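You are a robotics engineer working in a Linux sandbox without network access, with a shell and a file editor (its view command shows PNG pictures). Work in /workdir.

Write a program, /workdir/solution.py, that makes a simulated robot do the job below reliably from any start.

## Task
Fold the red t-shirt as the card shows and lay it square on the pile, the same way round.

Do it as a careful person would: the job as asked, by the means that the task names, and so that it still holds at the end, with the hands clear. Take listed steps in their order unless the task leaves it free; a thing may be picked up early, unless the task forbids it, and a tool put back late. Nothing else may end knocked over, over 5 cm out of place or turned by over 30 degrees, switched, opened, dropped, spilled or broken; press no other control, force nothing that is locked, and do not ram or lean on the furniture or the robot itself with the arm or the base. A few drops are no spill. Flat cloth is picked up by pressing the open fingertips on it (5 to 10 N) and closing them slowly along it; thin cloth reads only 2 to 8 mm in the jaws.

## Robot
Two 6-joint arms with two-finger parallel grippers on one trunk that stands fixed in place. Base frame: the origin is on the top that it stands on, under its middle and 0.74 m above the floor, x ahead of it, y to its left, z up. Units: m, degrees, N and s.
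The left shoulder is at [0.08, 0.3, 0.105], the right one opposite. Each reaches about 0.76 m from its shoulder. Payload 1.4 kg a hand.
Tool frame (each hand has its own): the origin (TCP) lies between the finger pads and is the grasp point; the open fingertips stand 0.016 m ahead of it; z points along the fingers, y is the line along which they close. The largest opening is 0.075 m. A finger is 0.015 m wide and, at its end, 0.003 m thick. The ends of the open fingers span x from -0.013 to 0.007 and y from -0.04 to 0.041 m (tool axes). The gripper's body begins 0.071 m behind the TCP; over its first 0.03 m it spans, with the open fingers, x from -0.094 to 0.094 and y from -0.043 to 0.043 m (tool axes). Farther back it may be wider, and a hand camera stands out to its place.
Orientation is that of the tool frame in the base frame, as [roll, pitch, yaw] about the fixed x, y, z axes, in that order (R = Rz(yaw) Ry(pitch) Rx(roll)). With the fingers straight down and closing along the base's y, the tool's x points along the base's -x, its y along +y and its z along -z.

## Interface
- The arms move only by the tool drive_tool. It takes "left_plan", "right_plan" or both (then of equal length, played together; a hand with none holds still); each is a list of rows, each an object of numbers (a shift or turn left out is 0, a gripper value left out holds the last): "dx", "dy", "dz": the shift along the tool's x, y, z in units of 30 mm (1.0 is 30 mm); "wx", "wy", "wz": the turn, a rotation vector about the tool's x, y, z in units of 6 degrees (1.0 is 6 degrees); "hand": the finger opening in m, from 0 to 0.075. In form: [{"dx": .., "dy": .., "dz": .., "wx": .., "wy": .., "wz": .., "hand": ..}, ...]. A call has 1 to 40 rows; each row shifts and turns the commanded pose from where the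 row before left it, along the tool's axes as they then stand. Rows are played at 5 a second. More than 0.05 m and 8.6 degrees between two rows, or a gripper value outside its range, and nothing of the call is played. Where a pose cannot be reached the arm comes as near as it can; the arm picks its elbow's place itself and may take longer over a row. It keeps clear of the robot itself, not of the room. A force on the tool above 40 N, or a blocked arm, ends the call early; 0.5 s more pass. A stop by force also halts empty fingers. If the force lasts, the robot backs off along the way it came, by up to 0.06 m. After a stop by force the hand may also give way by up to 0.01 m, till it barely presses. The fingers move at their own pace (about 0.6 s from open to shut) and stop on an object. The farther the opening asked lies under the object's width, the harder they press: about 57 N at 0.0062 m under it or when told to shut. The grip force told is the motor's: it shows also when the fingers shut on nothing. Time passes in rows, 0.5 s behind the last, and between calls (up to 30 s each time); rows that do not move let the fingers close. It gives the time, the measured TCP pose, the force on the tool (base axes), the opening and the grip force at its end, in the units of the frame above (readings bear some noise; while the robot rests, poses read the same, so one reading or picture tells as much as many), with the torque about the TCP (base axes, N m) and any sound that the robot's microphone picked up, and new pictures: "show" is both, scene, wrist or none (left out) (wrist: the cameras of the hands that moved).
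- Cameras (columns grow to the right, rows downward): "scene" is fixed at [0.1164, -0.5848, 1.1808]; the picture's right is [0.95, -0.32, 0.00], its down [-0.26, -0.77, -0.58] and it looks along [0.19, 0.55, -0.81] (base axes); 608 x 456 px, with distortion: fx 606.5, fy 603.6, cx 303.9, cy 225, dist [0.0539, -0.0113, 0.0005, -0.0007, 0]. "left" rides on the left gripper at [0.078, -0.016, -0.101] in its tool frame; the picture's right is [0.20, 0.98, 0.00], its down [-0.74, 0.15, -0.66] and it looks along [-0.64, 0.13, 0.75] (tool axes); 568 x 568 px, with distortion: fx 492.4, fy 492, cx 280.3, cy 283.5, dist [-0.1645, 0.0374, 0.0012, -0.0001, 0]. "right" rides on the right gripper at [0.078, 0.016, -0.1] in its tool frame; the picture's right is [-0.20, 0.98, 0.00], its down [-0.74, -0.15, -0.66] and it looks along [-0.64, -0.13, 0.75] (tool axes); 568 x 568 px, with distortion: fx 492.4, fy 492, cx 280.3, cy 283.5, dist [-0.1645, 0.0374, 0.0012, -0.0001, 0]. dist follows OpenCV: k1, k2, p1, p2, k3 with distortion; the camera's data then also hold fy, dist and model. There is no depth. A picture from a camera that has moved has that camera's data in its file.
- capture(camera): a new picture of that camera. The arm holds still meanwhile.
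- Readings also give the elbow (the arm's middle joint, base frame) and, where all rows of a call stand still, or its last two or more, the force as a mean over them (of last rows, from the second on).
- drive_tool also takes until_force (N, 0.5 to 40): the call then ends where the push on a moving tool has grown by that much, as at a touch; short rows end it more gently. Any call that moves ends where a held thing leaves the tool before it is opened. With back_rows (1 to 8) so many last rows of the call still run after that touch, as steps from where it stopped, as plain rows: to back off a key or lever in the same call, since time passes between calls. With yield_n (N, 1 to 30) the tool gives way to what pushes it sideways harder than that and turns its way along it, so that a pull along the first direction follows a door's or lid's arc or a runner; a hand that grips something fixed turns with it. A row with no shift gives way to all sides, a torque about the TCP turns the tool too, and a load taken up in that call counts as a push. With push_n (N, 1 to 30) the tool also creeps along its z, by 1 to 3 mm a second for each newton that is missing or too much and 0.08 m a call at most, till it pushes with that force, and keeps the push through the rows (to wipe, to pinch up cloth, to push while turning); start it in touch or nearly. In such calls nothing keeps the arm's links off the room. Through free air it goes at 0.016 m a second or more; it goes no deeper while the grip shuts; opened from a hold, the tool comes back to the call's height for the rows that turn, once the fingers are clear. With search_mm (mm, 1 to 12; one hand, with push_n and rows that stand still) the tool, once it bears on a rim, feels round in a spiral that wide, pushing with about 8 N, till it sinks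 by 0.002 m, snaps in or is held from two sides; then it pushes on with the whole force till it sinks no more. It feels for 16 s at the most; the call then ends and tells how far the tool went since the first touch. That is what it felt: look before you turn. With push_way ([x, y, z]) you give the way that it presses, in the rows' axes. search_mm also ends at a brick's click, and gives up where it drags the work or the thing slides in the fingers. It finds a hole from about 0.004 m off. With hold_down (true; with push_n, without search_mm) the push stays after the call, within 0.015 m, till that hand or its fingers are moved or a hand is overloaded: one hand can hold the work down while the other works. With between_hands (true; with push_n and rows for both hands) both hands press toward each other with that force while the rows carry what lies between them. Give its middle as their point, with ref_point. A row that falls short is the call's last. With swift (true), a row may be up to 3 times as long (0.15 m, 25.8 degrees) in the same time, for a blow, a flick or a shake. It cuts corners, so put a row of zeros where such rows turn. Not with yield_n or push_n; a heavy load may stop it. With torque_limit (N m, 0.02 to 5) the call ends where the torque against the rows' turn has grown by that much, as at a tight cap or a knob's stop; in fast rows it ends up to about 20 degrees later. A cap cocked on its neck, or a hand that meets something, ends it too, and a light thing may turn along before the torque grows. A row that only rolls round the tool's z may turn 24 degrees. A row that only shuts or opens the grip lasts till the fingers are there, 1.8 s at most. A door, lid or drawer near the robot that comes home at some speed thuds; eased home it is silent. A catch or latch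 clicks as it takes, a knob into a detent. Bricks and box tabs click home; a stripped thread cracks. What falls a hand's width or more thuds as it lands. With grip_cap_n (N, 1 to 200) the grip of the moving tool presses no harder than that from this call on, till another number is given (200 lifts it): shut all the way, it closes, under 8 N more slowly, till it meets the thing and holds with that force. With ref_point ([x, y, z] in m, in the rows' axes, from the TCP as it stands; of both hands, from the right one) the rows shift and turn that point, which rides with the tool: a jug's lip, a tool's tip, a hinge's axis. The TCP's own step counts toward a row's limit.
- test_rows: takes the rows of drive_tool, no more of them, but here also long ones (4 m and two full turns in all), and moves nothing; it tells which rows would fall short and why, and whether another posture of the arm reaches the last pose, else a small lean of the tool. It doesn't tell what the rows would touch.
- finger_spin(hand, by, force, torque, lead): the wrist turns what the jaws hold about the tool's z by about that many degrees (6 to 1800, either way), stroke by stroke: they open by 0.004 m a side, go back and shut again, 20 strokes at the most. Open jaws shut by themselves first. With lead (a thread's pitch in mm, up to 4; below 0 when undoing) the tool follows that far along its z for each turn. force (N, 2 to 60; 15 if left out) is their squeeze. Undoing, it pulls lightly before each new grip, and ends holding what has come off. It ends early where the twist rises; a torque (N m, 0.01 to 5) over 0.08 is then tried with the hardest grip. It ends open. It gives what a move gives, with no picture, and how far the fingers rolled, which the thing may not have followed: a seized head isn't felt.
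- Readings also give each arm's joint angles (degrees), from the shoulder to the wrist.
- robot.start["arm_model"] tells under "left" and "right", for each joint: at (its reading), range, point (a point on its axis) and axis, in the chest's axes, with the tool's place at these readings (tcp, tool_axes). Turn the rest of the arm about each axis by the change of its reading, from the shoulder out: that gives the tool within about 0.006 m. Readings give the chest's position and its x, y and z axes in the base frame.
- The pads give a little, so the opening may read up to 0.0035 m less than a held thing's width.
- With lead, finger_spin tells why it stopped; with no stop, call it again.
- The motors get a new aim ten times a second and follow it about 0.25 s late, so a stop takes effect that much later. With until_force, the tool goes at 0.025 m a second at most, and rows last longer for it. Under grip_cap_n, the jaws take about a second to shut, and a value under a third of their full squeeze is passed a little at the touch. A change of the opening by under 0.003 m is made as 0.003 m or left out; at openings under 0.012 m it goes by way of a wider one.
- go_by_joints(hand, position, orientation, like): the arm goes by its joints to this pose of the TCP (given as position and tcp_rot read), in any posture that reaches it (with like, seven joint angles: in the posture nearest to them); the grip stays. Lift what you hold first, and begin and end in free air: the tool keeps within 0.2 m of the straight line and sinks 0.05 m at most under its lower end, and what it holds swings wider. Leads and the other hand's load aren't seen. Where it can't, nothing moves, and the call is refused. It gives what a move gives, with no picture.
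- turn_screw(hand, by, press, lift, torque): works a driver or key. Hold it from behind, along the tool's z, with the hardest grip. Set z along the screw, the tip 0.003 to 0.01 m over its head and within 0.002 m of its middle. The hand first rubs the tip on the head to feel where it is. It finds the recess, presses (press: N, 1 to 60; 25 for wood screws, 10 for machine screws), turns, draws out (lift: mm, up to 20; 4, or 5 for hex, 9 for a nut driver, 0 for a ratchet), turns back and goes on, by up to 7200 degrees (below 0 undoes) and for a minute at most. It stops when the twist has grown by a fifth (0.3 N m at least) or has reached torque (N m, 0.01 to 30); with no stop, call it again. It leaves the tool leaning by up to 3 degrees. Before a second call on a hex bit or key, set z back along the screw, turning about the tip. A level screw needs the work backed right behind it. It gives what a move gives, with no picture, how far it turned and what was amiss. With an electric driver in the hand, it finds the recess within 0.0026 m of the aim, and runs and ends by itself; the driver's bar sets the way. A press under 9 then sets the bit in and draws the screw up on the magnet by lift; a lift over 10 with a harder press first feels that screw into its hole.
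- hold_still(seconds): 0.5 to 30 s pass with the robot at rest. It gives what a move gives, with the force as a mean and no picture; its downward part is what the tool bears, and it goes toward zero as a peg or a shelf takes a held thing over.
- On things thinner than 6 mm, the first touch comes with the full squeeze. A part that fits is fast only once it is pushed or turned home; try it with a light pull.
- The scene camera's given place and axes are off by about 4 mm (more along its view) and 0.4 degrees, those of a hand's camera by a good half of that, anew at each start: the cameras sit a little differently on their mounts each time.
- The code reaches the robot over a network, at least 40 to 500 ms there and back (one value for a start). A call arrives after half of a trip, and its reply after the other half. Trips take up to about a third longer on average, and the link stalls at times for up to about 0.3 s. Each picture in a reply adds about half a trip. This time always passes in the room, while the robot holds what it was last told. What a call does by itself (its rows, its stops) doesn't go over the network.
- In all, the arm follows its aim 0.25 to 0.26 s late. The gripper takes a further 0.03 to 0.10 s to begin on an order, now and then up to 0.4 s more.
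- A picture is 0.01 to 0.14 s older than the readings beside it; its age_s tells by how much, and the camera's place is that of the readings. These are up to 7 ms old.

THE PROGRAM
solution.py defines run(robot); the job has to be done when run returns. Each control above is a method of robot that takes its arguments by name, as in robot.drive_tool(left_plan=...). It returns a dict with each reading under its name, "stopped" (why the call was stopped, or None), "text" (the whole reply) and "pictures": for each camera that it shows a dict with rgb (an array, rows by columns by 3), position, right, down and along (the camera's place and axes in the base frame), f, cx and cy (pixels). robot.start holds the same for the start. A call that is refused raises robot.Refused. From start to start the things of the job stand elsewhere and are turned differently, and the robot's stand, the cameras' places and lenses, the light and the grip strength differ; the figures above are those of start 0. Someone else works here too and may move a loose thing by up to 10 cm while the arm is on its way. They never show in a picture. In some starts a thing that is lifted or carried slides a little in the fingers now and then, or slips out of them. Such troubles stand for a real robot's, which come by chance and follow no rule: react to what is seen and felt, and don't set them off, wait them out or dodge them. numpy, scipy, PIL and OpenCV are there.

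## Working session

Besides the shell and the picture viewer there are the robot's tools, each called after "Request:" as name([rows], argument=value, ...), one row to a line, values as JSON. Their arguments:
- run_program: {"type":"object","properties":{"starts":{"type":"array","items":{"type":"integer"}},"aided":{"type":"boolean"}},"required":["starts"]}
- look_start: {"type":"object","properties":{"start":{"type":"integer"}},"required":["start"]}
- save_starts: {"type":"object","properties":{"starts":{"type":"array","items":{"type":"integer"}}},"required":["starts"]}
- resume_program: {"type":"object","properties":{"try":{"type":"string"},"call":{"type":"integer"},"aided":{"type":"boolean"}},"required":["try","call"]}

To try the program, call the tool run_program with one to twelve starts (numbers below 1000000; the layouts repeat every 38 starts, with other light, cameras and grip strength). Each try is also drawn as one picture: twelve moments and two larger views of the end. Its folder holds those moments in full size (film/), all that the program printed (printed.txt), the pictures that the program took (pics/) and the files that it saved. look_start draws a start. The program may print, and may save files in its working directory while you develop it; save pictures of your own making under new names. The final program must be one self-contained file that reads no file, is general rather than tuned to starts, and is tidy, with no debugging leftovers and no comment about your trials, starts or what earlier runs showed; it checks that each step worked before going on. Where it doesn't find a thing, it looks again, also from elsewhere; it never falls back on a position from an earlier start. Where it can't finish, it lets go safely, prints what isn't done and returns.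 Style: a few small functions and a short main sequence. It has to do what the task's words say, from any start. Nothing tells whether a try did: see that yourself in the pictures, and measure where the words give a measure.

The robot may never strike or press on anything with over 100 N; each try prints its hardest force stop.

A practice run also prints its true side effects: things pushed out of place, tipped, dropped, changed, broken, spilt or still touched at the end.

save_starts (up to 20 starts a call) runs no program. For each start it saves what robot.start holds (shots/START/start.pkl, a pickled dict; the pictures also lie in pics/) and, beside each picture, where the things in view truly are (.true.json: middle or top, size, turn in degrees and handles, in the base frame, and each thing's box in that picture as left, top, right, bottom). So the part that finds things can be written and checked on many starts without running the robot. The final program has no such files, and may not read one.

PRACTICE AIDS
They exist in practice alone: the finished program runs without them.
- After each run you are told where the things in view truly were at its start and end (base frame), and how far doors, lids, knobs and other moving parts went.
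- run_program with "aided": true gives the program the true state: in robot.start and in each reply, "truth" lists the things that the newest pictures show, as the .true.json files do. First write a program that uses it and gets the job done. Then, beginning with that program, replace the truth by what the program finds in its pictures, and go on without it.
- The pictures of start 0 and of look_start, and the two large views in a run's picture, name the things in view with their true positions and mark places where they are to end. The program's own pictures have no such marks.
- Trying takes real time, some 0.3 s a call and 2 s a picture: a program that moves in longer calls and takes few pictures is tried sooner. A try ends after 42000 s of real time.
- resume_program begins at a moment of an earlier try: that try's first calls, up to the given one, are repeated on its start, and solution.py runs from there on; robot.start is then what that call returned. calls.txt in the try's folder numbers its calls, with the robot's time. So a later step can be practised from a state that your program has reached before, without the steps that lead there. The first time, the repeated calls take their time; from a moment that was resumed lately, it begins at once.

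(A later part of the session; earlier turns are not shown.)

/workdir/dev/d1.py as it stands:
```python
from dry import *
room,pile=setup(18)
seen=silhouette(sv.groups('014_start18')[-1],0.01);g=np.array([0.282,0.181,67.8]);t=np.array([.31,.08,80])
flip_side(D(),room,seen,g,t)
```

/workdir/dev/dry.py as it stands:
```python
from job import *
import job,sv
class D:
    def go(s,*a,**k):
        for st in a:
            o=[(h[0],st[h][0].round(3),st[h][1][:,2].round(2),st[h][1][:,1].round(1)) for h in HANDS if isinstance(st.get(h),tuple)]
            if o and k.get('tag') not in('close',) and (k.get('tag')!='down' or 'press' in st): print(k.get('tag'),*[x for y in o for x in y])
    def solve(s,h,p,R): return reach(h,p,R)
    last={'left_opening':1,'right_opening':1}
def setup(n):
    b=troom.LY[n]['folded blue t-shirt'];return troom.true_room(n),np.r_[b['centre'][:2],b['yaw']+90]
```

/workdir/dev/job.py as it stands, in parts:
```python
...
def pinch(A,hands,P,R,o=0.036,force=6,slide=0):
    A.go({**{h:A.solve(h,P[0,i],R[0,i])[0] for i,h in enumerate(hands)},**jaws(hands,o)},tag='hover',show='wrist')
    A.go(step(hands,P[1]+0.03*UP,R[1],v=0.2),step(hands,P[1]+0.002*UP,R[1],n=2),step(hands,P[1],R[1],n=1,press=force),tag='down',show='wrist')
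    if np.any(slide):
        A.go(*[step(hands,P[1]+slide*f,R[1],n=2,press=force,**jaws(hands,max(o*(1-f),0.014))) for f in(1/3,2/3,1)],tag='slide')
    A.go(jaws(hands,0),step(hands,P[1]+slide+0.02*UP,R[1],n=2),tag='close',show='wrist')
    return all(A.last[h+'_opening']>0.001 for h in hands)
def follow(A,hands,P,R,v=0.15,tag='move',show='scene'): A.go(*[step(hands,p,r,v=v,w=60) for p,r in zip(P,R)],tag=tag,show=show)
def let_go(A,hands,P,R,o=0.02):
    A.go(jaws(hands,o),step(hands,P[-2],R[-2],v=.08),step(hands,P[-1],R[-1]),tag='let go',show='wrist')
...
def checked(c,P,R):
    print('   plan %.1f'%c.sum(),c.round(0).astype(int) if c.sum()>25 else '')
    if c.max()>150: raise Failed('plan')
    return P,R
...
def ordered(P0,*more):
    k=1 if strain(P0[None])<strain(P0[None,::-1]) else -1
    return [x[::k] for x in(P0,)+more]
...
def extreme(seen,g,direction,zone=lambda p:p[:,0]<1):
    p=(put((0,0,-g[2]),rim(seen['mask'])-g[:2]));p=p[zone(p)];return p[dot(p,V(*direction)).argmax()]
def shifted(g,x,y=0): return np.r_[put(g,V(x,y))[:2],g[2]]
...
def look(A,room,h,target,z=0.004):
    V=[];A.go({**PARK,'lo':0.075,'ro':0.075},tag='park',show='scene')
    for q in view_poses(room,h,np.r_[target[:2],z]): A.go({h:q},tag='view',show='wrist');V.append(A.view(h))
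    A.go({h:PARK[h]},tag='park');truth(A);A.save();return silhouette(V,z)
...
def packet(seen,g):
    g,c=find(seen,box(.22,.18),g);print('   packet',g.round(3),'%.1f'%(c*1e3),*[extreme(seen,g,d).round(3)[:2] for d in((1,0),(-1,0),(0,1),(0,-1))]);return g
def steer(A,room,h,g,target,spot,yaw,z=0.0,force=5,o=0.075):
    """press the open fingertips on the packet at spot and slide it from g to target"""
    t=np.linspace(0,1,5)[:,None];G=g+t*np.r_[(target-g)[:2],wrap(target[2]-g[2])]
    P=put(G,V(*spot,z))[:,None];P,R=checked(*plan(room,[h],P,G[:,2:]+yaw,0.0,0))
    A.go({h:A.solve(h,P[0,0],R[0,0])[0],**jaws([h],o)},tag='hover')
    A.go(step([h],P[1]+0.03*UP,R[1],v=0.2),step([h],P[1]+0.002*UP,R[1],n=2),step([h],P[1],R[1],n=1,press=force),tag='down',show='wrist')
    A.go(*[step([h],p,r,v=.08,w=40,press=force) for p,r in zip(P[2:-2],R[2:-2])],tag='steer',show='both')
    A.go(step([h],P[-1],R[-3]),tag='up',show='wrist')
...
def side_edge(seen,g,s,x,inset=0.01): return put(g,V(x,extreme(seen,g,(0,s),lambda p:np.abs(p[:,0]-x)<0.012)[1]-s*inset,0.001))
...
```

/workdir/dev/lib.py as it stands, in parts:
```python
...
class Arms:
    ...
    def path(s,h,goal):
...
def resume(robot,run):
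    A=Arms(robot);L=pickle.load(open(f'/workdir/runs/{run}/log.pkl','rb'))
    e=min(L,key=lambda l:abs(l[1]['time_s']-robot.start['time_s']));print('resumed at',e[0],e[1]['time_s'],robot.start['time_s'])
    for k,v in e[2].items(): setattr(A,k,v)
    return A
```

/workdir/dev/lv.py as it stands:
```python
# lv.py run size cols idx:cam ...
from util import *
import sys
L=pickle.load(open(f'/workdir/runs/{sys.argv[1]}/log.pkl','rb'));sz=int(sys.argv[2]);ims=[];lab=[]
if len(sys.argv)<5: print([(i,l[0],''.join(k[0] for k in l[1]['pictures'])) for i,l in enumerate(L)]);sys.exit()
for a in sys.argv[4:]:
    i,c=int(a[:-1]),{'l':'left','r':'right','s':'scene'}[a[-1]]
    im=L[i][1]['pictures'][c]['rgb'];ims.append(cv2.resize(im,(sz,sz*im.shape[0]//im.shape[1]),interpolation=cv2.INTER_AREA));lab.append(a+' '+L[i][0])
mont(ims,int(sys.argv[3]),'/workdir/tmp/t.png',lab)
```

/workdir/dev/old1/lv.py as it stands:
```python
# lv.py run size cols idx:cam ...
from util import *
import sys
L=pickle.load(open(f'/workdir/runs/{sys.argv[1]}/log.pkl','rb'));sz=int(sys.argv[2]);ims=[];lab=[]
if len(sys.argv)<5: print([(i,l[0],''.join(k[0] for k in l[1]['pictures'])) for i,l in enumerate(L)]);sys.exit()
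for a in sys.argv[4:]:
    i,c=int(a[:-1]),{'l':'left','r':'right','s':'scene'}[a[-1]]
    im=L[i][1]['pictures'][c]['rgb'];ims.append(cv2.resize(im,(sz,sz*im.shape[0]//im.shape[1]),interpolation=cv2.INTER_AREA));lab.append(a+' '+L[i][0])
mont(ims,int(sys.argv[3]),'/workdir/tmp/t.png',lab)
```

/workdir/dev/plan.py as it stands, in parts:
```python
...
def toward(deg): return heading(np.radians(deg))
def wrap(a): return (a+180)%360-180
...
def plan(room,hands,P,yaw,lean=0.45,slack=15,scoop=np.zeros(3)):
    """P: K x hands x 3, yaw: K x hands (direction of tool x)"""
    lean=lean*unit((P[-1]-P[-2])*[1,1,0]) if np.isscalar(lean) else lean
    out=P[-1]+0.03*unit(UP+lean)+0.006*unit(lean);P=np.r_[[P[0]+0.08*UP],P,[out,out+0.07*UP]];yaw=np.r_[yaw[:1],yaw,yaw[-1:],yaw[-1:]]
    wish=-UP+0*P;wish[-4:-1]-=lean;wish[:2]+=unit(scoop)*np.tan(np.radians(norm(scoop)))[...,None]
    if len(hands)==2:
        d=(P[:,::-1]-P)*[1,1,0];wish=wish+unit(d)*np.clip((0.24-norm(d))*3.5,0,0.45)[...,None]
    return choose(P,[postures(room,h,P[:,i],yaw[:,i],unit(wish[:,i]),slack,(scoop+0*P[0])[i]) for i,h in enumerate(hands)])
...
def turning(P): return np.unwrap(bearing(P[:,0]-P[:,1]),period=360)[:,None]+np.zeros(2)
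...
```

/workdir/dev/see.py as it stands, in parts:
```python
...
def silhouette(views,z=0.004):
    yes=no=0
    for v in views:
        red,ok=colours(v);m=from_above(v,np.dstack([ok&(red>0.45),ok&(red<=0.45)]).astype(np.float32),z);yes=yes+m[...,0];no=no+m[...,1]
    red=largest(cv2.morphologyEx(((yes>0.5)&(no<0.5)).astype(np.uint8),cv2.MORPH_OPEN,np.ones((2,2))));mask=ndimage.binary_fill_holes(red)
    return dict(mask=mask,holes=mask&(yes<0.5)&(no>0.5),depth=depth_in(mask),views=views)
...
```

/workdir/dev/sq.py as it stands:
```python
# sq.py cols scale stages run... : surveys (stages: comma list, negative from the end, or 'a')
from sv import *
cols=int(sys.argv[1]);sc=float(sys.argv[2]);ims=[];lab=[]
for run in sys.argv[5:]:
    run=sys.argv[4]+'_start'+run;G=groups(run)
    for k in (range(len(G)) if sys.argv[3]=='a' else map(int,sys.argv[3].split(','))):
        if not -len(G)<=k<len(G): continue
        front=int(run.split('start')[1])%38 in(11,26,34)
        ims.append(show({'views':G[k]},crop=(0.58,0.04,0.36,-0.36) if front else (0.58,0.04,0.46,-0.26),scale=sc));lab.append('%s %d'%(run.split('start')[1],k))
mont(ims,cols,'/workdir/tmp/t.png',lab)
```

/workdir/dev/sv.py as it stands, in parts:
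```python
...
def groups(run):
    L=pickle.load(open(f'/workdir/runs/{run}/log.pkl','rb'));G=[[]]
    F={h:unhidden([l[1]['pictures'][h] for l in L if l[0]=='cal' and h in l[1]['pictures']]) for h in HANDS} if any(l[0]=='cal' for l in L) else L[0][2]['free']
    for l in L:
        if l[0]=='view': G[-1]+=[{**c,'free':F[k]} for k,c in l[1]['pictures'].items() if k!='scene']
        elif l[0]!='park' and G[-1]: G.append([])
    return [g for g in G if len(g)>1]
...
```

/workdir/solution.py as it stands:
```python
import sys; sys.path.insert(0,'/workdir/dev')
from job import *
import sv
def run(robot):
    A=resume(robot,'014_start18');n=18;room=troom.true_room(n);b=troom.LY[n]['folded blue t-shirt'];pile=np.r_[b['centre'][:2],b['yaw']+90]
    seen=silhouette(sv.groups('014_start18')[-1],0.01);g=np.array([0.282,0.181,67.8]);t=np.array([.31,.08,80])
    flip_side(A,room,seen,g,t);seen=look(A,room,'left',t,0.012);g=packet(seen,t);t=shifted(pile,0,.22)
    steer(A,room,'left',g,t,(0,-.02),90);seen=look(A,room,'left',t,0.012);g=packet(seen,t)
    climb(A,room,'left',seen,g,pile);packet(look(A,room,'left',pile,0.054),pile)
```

```bash
cd /workdir; sed -i 's/\[.31,.08,80\]/[.36,.08,80]/' solution.py dev/d1.py; cd dev; python3 d1.py | tail -4
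```

```text
lay l [0.323 0.158 0.035] [ 0.37 -0.42 -0.83] [ 0.9 -0.1  0.4] r [0.298 0.015 0.035] [ 0.47  0.3  -0.83] [-0.9  0.2 -0.4]
lay l [0.303 0.161 0.014] [ 0.46 -0.48 -0.75] [ 0.8 -0.   0.5] r [0.278 0.018 0.014] [ 0.61  0.21 -0.77] [-0.8  0.2 -0.6]
let go l [0.276 0.166 0.035] [ 0.34 -0.44 -0.83] [ 0.9 -0.1  0.4] r [0.251 0.023 0.035] [ 0.59  0.25 -0.77] [-0.8  0.2 -0.5]
let go l [0.276 0.166 0.105] [ 0.24 -0.38 -0.89] [ 0.9 -0.1  0.3] r [0.251 0.023 0.105] [ 0.59  0.25 -0.77] [-0.8  0.2 -0.5]
```

Request:
resume_program(try="014_start18", call=139, aided=true)

```text
start 18: the program ran to its end; ended at 391 s after 33 calls; force stops 0; side effects: none; picture: runs/019_start18/film.png
truly, at the start (base frame, m): red t-shirt middle [0.259, 0.064, 0.028], its own corners (two of the hem, then the upper outer ends) [[0.298, 0.012, 0.002], [0.328, 0.099, 0.002], [0.319, 0.139, 0.001], [0.245, -0.028, 0.001]], the middle of its top edge [0.191, 0.141, 0.002], 20% lying open; folded blue t-shirt middle [0.54, 0.375, 0.031], turned 49.0 degrees; folded yellow t-shirt middle [0.534, 0.389, 0.01], turned 46.0 degrees; folding card middle [0.31, 0.651, 0.133], turned 46.0 degrees
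truly, at the end (base frame, m): red t-shirt middle [0.509, 0.328, 0.043], its own corners (two of the hem, then the upper outer ends) [[0.376, 0.224, 0.007], [0.401, 0.345, 0.009], [0.552, 0.446, 0.053], [0.449, 0.313, 0.045]], the middle of its top edge [0.451, 0.424, 0.043], 34% lying open; folded blue t-shirt middle [0.54, 0.375, 0.031], turned 49.0 degrees; folding card middle [0.31, 0.651, 0.133], turned 46.0 degrees; folded yellow t-shirt middle [0.534, 0.389, 0.01], turned 46.0 degrees
resumed at park 312.9 312.9
   plan 1.6 
   truth [302, 187, 8] [422, 154, 11] [440, 104, 16] [383, 83, 7] [385, 182, 2] 0.3 0.047
   packet [ 0.349  0.082 81.124] 7.0 [ 0.108 -0.073] [-0.111  0.065] [0.018 0.096] [-0.025 -0.122]
   plan 0.0 
   truth [273, 224, 7] [372, 307, 11] [421, 291, 15] [404, 236, 7] [325, 290, 2] 0.3 0.045
   packet [  0.394   0.199 140.159] 6.6 [0.115 0.017] [-0.106 -0.069] [-0.033  0.093] [ 0.058 -0.122]
   plan 1.4 
   truth [376, 224, 7] [401, 345, 9] [552, 446, 53] [449, 313, 45] [451, 424, 43] 0.34 0.087
   packet [  0.548   0.361 131.372] 7.8 [ 0.124 -0.019] [-0.104  0.082] [0.004 0.205] [ 0.051 -0.092]
```

```bash
cd /workdir/dev; python3 lv.py 019_start18 380 4 | tr -d "' "; python3 lv.py 019_start18 380 5 2l 2r 3s 3l 4s 5s 8l 9l 10l 17l 23l 24s 25s 25l 30l
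```

```text
[(0,hover,rl),(1,down,rl),(2,close,rl),(3,lift,srl),(4,touch,s),(5,lay,srl),(6,letgo,rl),(7,park,s),(8,view,l),(9,view,l),(10,view,l),(11,park,),(12,hover,),(13,down,l),(14,steer,sl),(15,up,l),(16,park,s),(17,view,l),(18,view,l),(19,view,l),(20,park,),(21,hover,l),(22,down,l),(23,close,l),(24,lift,sl),(25,climb,sl),(26,lay,sl),(27,letgo,l),(28,park,s),(29,view,l),(30,view,l),(31,view,l),(32,park,)]
```

View /workdir/tmp/t.png

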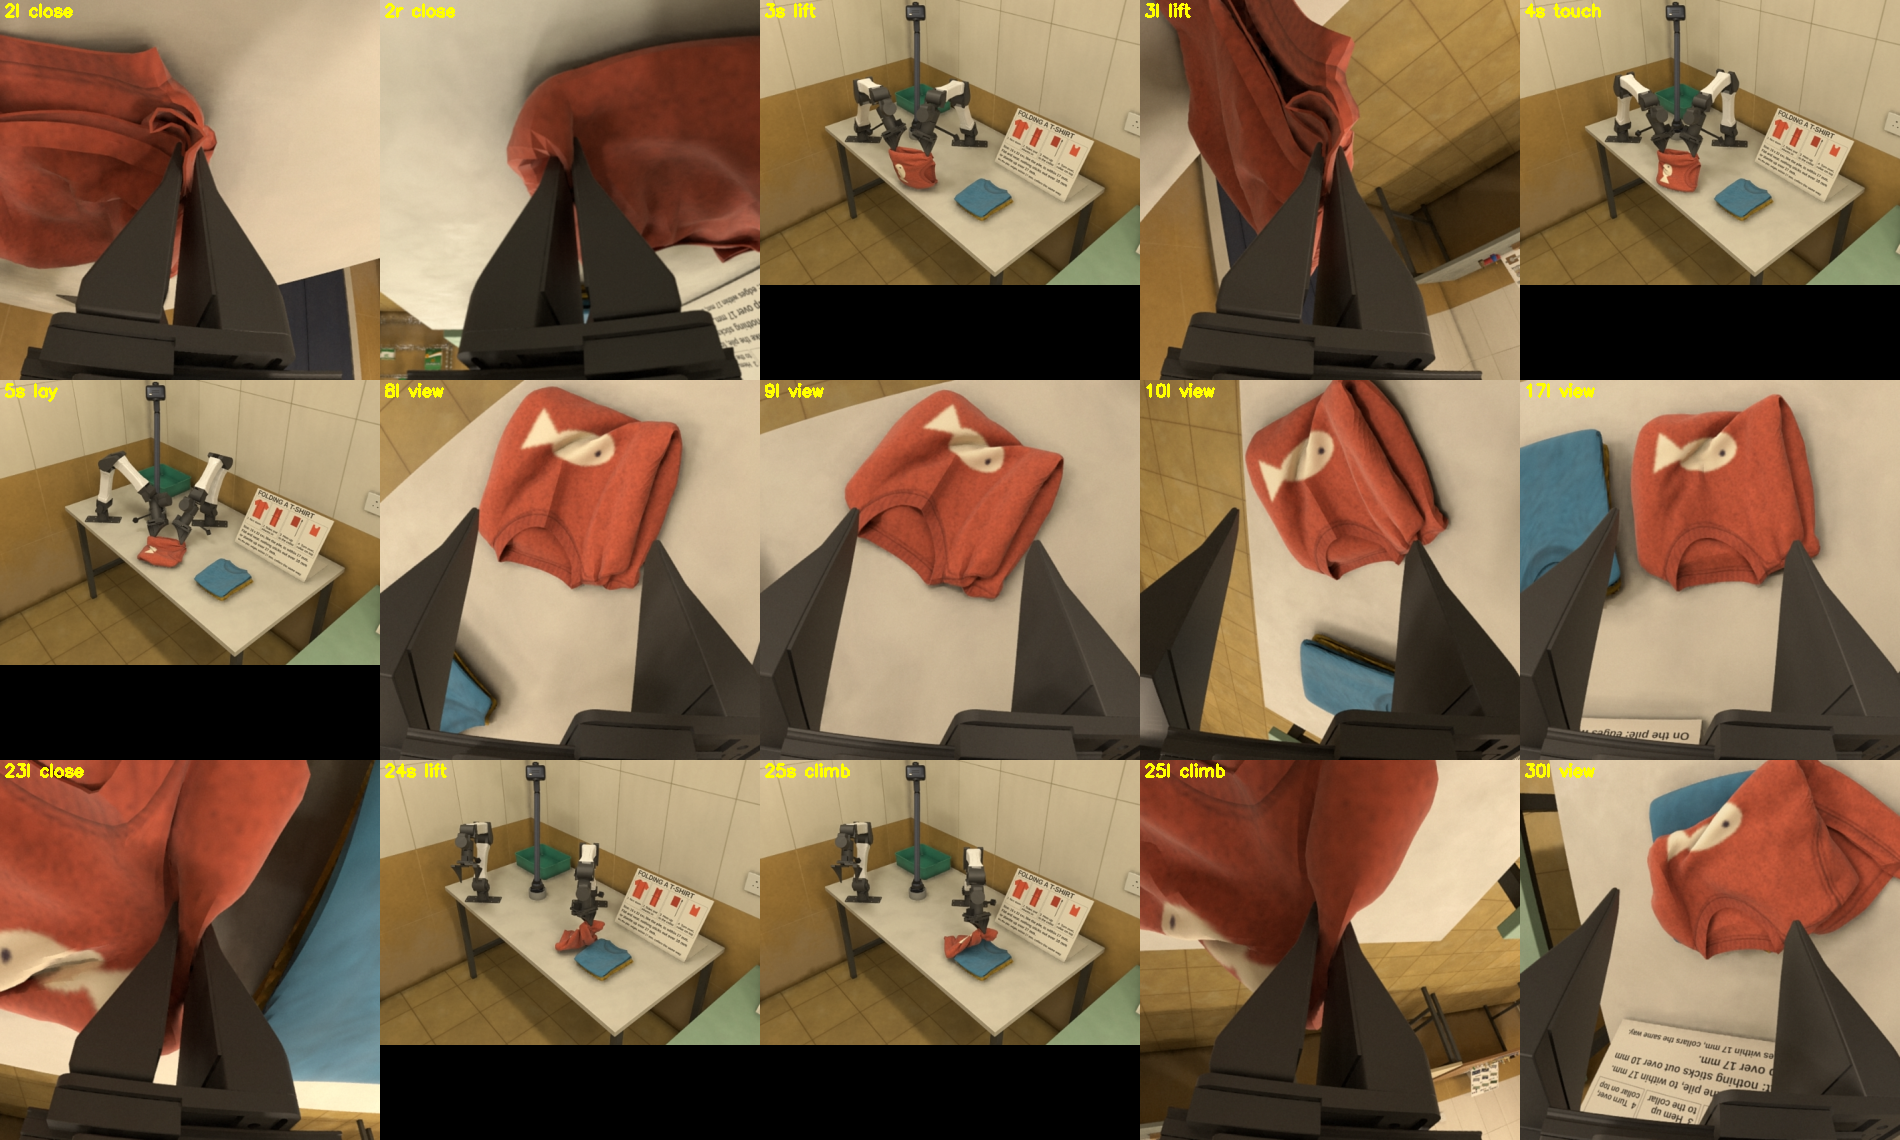

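```bash
cd /workdir; cat >> dev/job.py <<'E'
def by_fold(A,room,h,seen,g,pile,flip,o=0.046,inset=0.01,z=0.042,lean=0.3,tip=0):
    P0=put(g,V(extreme(seen,g,(-1,0),lambda p:np.abs(p[:,1])<0.012)[0]+inset,0,0.001));n=toward(g[2])
    down=put(pile,[(x,0,z+e) for x,e in((.075,.23),(.06,.185),(0,.15),(-.045,.1),(-.075,.05),(-.092,.018))])
    P=np.r_[[P0,P0+.03*n+.1*UP,P0+.09*n+.2*UP,(P0+.09*n+down[0])*[.5,.5,0]+(z+.23)*UP],down][:,None]
    t=wrap(pile[2]+180*flip-g[2]);yaw=g[2]+90+t*np.r_[0,0,0,.5,np.ones(6)]
    P,R=checked(*plan(room,[h],P,yaw[:,None],lean,0,tip*n))
    pinch(A,[h],P,R,o,8);follow(A,[h],P[2:4],R[2:4],.12,'lift','both');follow(A,[h],P[4:6],R[4:6],.12,'carry','both');follow(A,[h],P[6:8],R[6:8],.08,'touch','both');follow(A,[h],P[8:-2],R[8:-2],.08,'lay','both');let_go(A,[h],P,R,0.03)
E
cat > solution.py <<'E'
import sys; sys.path.insert(0,'/workdir/dev')
from dry import *
def run(robot):
    A=resume(robot,'014_start18');room,pile=setup(18)
    seen=silhouette(sv.groups('014_start18')[-1],0.01);g=np.array([0.282,0.181,67.8])
    by_fold(A,room,'left',seen,g,pile,0);packet(look(A,room,'left',pile,0.054),pile)
E
cd dev; cat > d1.py <<'E'
from dry import *
room,pile=setup(18)
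seen=silhouette(sv.groups('014_start18')[-1],0.01);g=np.array([0.282,0.181,67.8])
by_fold(D(),room,'left',seen,g,pile,0)
E
python3 d1.py
```

```text
   plan 3.5 
down l [0.244 0.089 0.001] [ 0.05 -0.02 -1.  ] [0.4 0.9 0. ]
lift l [0.256 0.117 0.101] [ 0.24  0.06 -0.97] [0.4 0.9 0.1]
lift l [0.278 0.172 0.201] [ 0.45 -0.03 -0.89] [0.3 0.9 0.1]
carry l [0.381 0.298 0.272] [ 0.64 -0.   -0.77] [-0.2  1.  -0.2]
carry l [0.483 0.424 0.272] [ 0.67 -0.   -0.75] [-0.6  0.7 -0.5]
touch l [0.495 0.414 0.227] [ 0.56 -0.06 -0.83] [-0.6  0.6 -0.5]
touch l [0.54  0.375 0.192] [ 0.52  0.08 -0.85] [-0.7  0.7 -0.3]
lay l [0.574 0.345 0.142] [ 0.51  0.24 -0.83] [-0.7  0.7 -0.2]
lay l [0.597 0.326 0.092] [ 0.39  0.22 -0.89] [-0.7  0.7 -0.2]
lay l [0.609 0.315 0.06 ] [ 0.4   0.21 -0.89] [-0.7  0.7 -0.2]
let go l [0.62  0.305 0.089] [ 0.52  0.2  -0.83] [-0.7  0.7 -0.3]
let go l [0.62  0.305 0.159] [ 0.64  0.2  -0.75] [-0.6  0.7 -0.4]
```

Request:
resume_program(try="014_start18", call=139, aided=true)

```text
start 18: the program ran to its end; ended at 344 s after 13 calls; force stops 0; side effects: none; picture: runs/020_start18/film.png
truly, at the start (base frame, m): red t-shirt middle [0.259, 0.064, 0.028], its own corners (two of the hem, then the upper outer ends) [[0.298, 0.012, 0.002], [0.328, 0.099, 0.002], [0.319, 0.139, 0.001], [0.245, -0.028, 0.001]], the middle of its top edge [0.191, 0.141, 0.002], 20% lying open; folded blue t-shirt middle [0.54, 0.375, 0.031], turned 49.0 degrees; folded yellow t-shirt middle [0.534, 0.389, 0.01], turned 46.0 degrees; folding card middle [0.31, 0.651, 0.133], turned 46.0 degrees
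truly, at the end (base frame, m): red t-shirt middle [0.545, 0.378, 0.063], its own corners (two of the hem, then the upper outer ends) [[0.468, 0.458, 0.047], [0.452, 0.421, 0.05], [0.557, 0.429, 0.052], [0.5, 0.409, 0.076]], the middle of its top edge [0.477, 0.431, 0.046], 23% lying open; folded blue t-shirt middle [0.54, 0.375, 0.031], turned 49.0 degrees; folding card middle [0.31, 0.651, 0.133], turned 46.0 degrees; folded yellow t-shirt middle [0.534, 0.389, 0.01], turned 46.0 degrees
resumed at park 312.9 312.9
   plan 3.5 
   truth [468, 458, 47] [452, 421, 50] [557, 429, 52] [500, 409, 76] [477, 431, 46] 0.23 0.105
   packet [  0.535   0.389 134.94 ] 6.3 [ 0.097 -0.011] [-0.114  0.017] [0.002 0.091] [-0.085 -0.091]
```

```bash
cd /workdir/dev; python3 lv.py 020_start18 380 5 2l 3s 3l 4s 4l 5s 6s 8s 9l 10l
```

```text
(no output)
```

View /workdir/tmp/t.png

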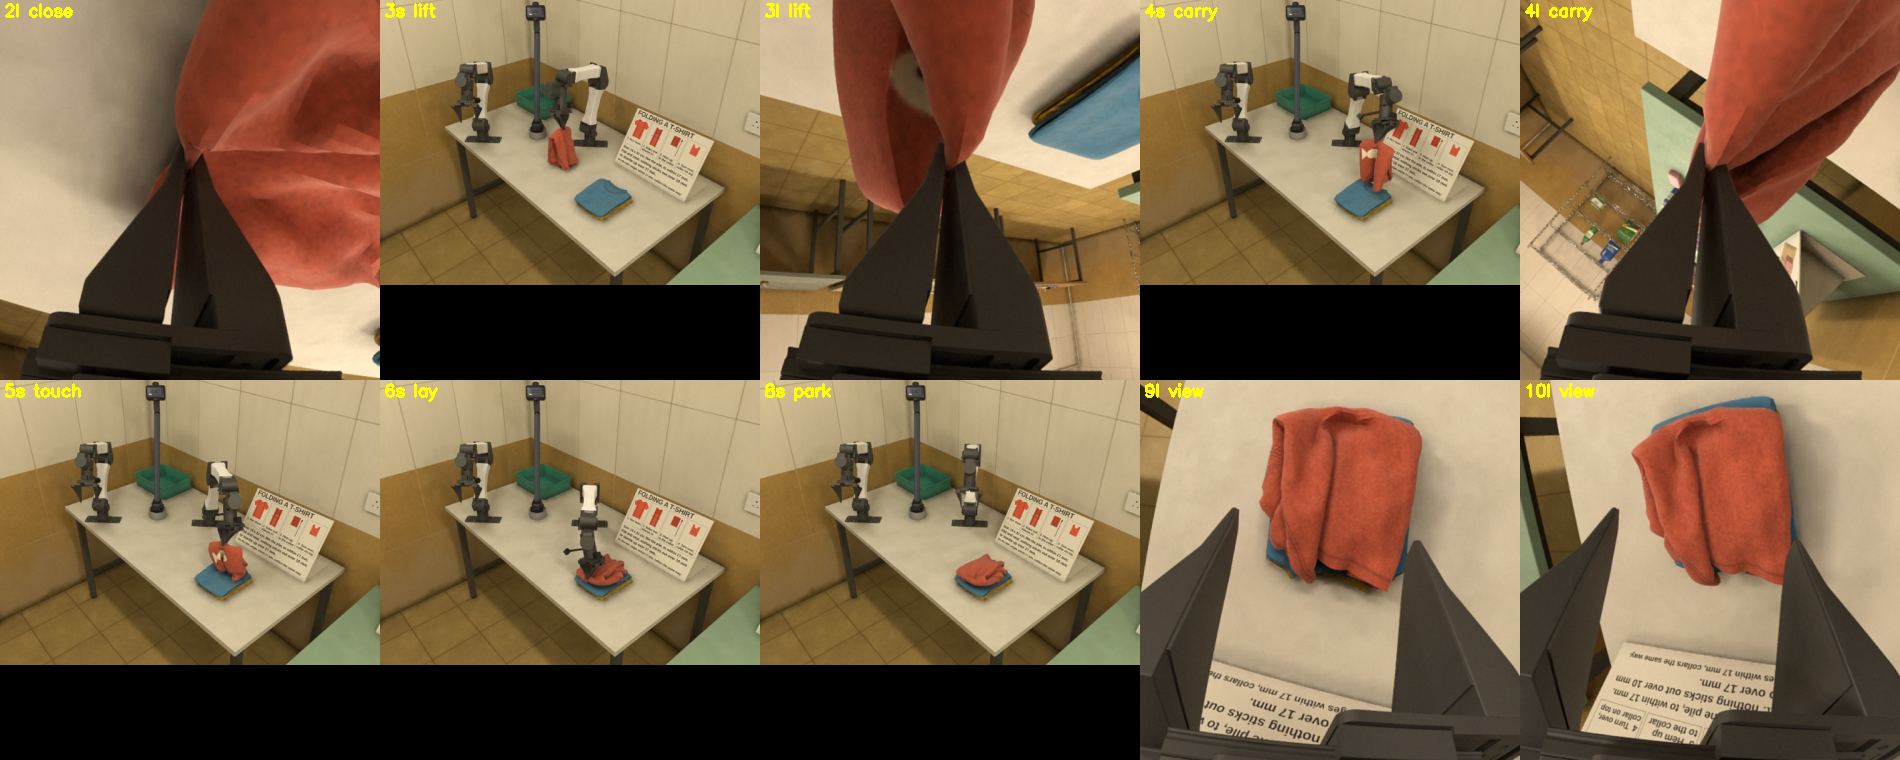

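```bash
cd /workdir; cat >> dev/job.py <<'E'
def flip_end(A,room,seen,g,target,o=0.05,inset=0.012,lean=1.0,w=0.068):
    P0,=ordered(np.array([put(g,V(extreme(seen,g,(-1,0),lambda p:np.abs(p[:,1]-y)<0.008)[0]+inset,y,0.001)) for y in(w,-w)]));n=toward(g[2])
    s=np.sign(dot(P0[0]-P0[1],toward(g[2]+90)))
    down=put(target,[[V(d-.09,-s*y,z) for y in(w,-w)] for d,z in((.23,.23),(.2,.19),(.13,.155),(.07,.095),(.02,.035),(0,.014))])
    P=np.r_[[P0,P0+.03*n+.1*UP,P0+.06*n+.23*UP],down]
    P,R=checked(*plan(room,HANDS,P,turning(P),lean,15))
    pinch(A,HANDS,P,R,o,8);follow(A,HANDS,P[2:5],R[2:5],.12,'lift','both');follow(A,HANDS,P[5:7],R[5:7],.1,'touch','scene');follow(A,HANDS,P[7:-2],R[7:-2],.1,'lay','both');let_go(A,HANDS,P,R,0.025)
def climb(A,room,h,seen,g,pile,o=0.06,inset=0.018,high=0.12):
    P0=side_edge(seen,g,-1,0,inset)
    P=np.r_[[P0],put(g,[(0,-.05,high*.9)]),put(pile,[(0,.06,high),(0,-.02,high),(0,-.05,.095),(0,-.062,.075),(0,-.065,.064)])][:,None]
    P,R=checked(*plan(room,[h],P,np.full((len(P),1),pile[2]),0.0,0))
    pinch(A,[h],P,R,o,8);follow(A,[h],P[2:4],R[2:4],.1,'lift','both');follow(A,[h],P[4:5],R[4:5],.07,'climb','both');follow(A,[h],P[5:-2],R[5:-2],.07,'lay','both');let_go(A,[h],P,R,0.025)
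E
cat > solution.py <<'E'
import sys; sys.path.insert(0,'/workdir/dev')
from dry import *
def run(robot):
    A=resume(robot,'014_start18');room,pile=setup(18)
    g=np.array([0.282,0.181,67.8]);t=np.array([.31,.1,160])
    steer(A,room,'left',g,t,(0,0),90);seen=look(A,room,'left',t,0.012);g=packet(seen,t);t=np.array([.39,.1,0])
    flip_end(A,room,seen,g,t);seen=look(A,room,'left',t,0.012);g=packet(seen,t);t=shifted(pile,0,.22)
    steer(A,room,'left',g,t,(0,0),90);seen=look(A,room,'left',t,0.012);g=packet(seen,t)
    climb(A,room,'left',seen,g,pile);packet(look(A,room,'left',pile,0.054),pile)
E
cd dev; cat > d1.py <<'E'
from dry import *
room,pile=setup(18);job.extreme=lambda *a:(-.11,-.09)
g=np.array([0.282,0.181,67.8]);t=np.array([.31,.1,160]);u=np.array([.39,.1,0])
steer(D(),room,'left',g,t,(0,0),90)
flip_end(D(),room,0,t,u)
steer(D(),room,'left',u,shifted(pile,0,.22),(0,0),90)
E
python3 d1.py | grep -v "^steer"
```

```text
   plan 0.0 
down l [0.282 0.181 0.   ] [-0.01  0.   -1.  ] [0.4 0.9 0. ]
up l [0.31 0.1  0.1 ] [ 0.  0. -1.] [-0.9  0.4  0. ]
   plan 1.9 
down l [0.425 0.13  0.001] [-0.11 -0.31 -0.94] [ 0.9 -0.3  0. ] r [0.379 0.003 0.001] [ 0.13  0.37 -0.92] [-0.9  0.3  0. ]
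lift l [0.397 0.141 0.101] [ 0.16 -0.3  -0.94] [ 0.9 -0.3  0.3] r [0.351 0.013 0.101] [ 0.21  0.52 -0.83] [-0.9  0.3 -0. ]
lift l [0.369 0.151 0.231] [ 0.28 -0.36 -0.89] [ 0.9 -0.3  0.4] r [0.322 0.023 0.231] [ 0.41  0.5  -0.77] [-0.9  0.4 -0.2]
lift l [0.53  0.168 0.23 ] [ 0.45 -0.33 -0.83] [0.9 0.1 0.5] r [0.53  0.032 0.23 ] [ 0.5   0.58 -0.65] [-0.9  0.2 -0.5]
touch l [0.5   0.168 0.19 ] [ 0.33 -0.31 -0.89] [0.9 0.1 0.3] r [0.5   0.032 0.19 ] [ 0.39  0.54 -0.75] [-0.9  0.1 -0.4]
touch l [0.43  0.168 0.155] [ 0.31 -0.33 -0.89] [0.9 0.1 0.3] r [0.43  0.032 0.155] [ 0.26  0.5  -0.83] [-1.   0.1 -0.3]
lay l [0.37  0.168 0.095] [ 0.29 -0.34 -0.89] [1.  0.1 0.3] r [0.37  0.032 0.095] [ 0.36  0.39 -0.85] [-0.9  0.1 -0.4]
lay l [0.32  0.168 0.035] [ 0.48 -0.46 -0.75] [0.9 0.1 0.5] r [0.32  0.032 0.035] [ 0.54  0.38 -0.75] [-0.8  0.1 -0.5]
lay l [0.3   0.168 0.014] [ 0.47 -0.48 -0.75] [0.9 0.1 0.5] r [0.3   0.032 0.014] [ 0.67  0.29 -0.69] [-0.7  0.1 -0.7]
let go l [0.273 0.168 0.035] [ 0.34 -0.44 -0.83] [0.9 0.1 0.3] r [0.273 0.032 0.035] [ 0.65  0.32 -0.69] [-0.7  0.1 -0.7]
let go l [0.273 0.168 0.105] [ 0.23 -0.6  -0.77] [1.  0.1 0.2] r [0.273 0.032 0.105] [ 0.6   0.22 -0.77] [-0.8  0.1 -0.6]
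   plan 0.0 
down l [0.39 0.1  0.  ] [ 0.    0.01 -1.  ] [ 1. -0.  0.]
up l [0.396 0.209 0.1  ] [ 0.  0. -1.] [-0.8  0.7  0. ]
```

Request:
resume_program(try="014_start18", call=139, aided=true)

```text
start 18: the program ran to its end; ended at 409 s after 42 calls; force stops 0; side effects: none; picture: runs/021_start18/film.png
truly, at the start (base frame, m): red t-shirt middle [0.259, 0.064, 0.028], its own corners (two of the hem, then the upper outer ends) [[0.298, 0.012, 0.002], [0.328, 0.099, 0.002], [0.319, 0.139, 0.001], [0.245, -0.028, 0.001]], the middle of its top edge [0.191, 0.141, 0.002], 20% lying open; folded blue t-shirt middle [0.54, 0.375, 0.031], turned 49.0 degrees; folded yellow t-shirt middle [0.534, 0.389, 0.01], turned 46.0 degrees; folding card middle [0.31, 0.651, 0.133], turned 46.0 degrees
truly, at the end (base frame, m): red t-shirt middle [0.543, 0.366, 0.058], its own corners (two of the hem, then the upper outer ends) [[0.431, 0.357, 0.043], [0.542, 0.462, 0.043], [0.485, 0.387, 0.053], [0.531, 0.388, 0.052]], the middle of its top edge [0.464, 0.462, 0.044], 28% lying open; folded blue t-shirt middle [0.54, 0.375, 0.031], turned 49.0 degrees; folding card middle [0.31, 0.651, 0.133], turned 46.0 degrees; folded yellow t-shirt middle [0.534, 0.389, 0.01], turned 46.0 degrees
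resumed at park 312.9 312.9
   plan 0.0 
   truth [241, 199, 19] [212, 109, 37] [320, 164, 5] [284, 84, 20] [202, 145, 3] 0.27 0.045
   packet [3.01000e-01 1.03000e-01 1.52263e+02] 3.6 [ 0.106 -0.031] [-0.109  0.004] [0.079 0.096] [-0.097 -0.092]
   plan 1.9 
   truth [438, 173, 3] [434, 43, 2] [420, 117, 6] [384, 86, 15] [487, 80, 2] 0.29 0.042
   packet [ 0.374  0.098 -2.271] 4.3 [ 0.119 -0.065] [-0.114 -0.004] [0.046 0.096] [ 0.042 -0.095]
   plan 0.0 
   truth [285, 196, 2] [379, 287, 2] [335, 222, 3] [380, 217, 12] [310, 298, 2] 0.29 0.04
   packet [  0.385   0.207 136.18 ] 4.2 [0.121 0.03 ] [-0.12 -0.  ] [0.044 0.094] [ 0.039 -0.097]
   plan 1.6 
   truth [431, 357, 43] [542, 462, 43] [485, 387, 53] [531, 388, 52] [464, 462, 44] 0.28 0.092
   packet [  0.535   0.377 134.087] 5.0 [0.112 0.036] [-0.11   0.032] [0.036 0.095] [-0.06 -0.1 ]
```

```bash
cd /workdir/dev; python3 lv.py 021_start18 380 5 5l 11l 11r 12s 13s 17l 18l 26l 32l 33s 34s 34l 38l 39l 40l
```

```text
(no output)
```

View /workdir/tmp/t.png

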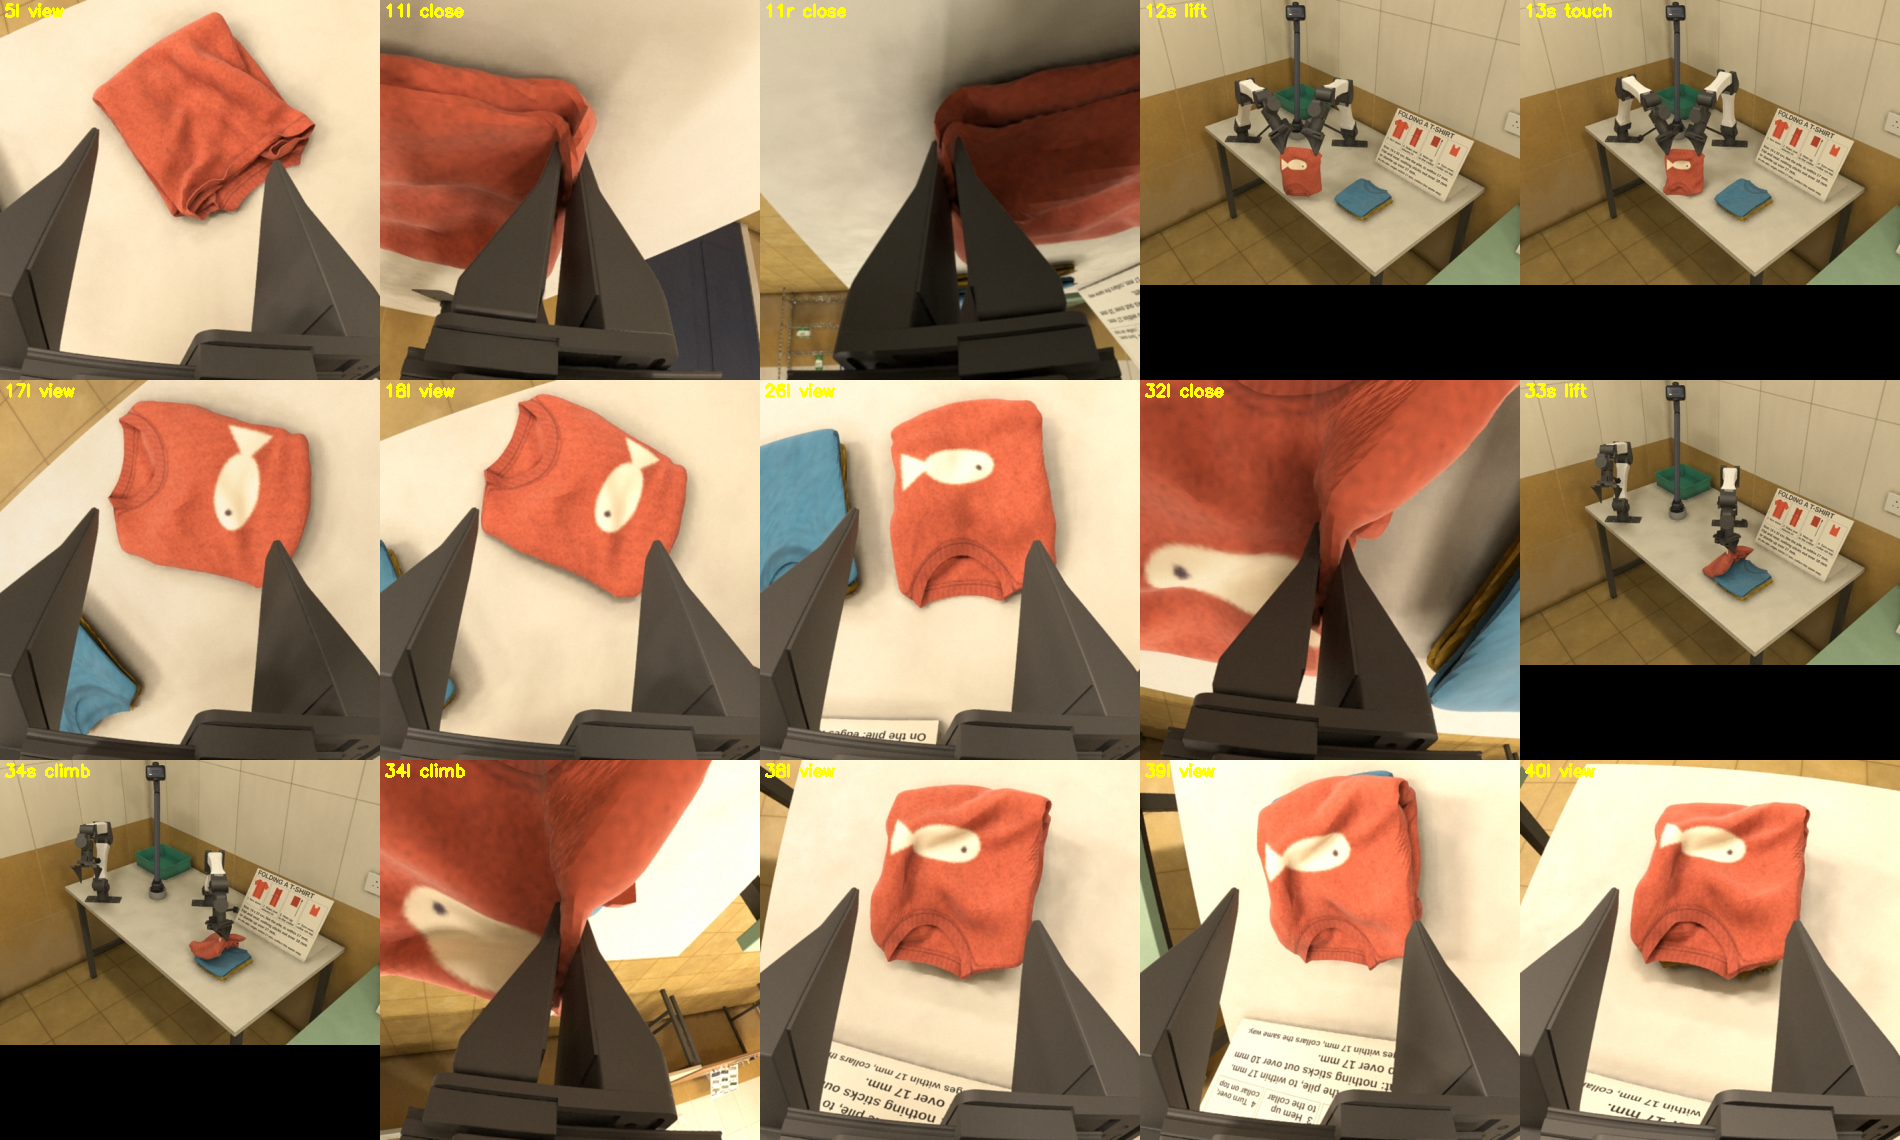

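```bash
cd /workdir/dev; cp job.py plan.py see.py lib.py /workdir/tmp/ ; python3 sq.py 6 0.88 0,1,2 014 16 11 34 26 3 7 13 17 8 15
```

```text
(no output)
```

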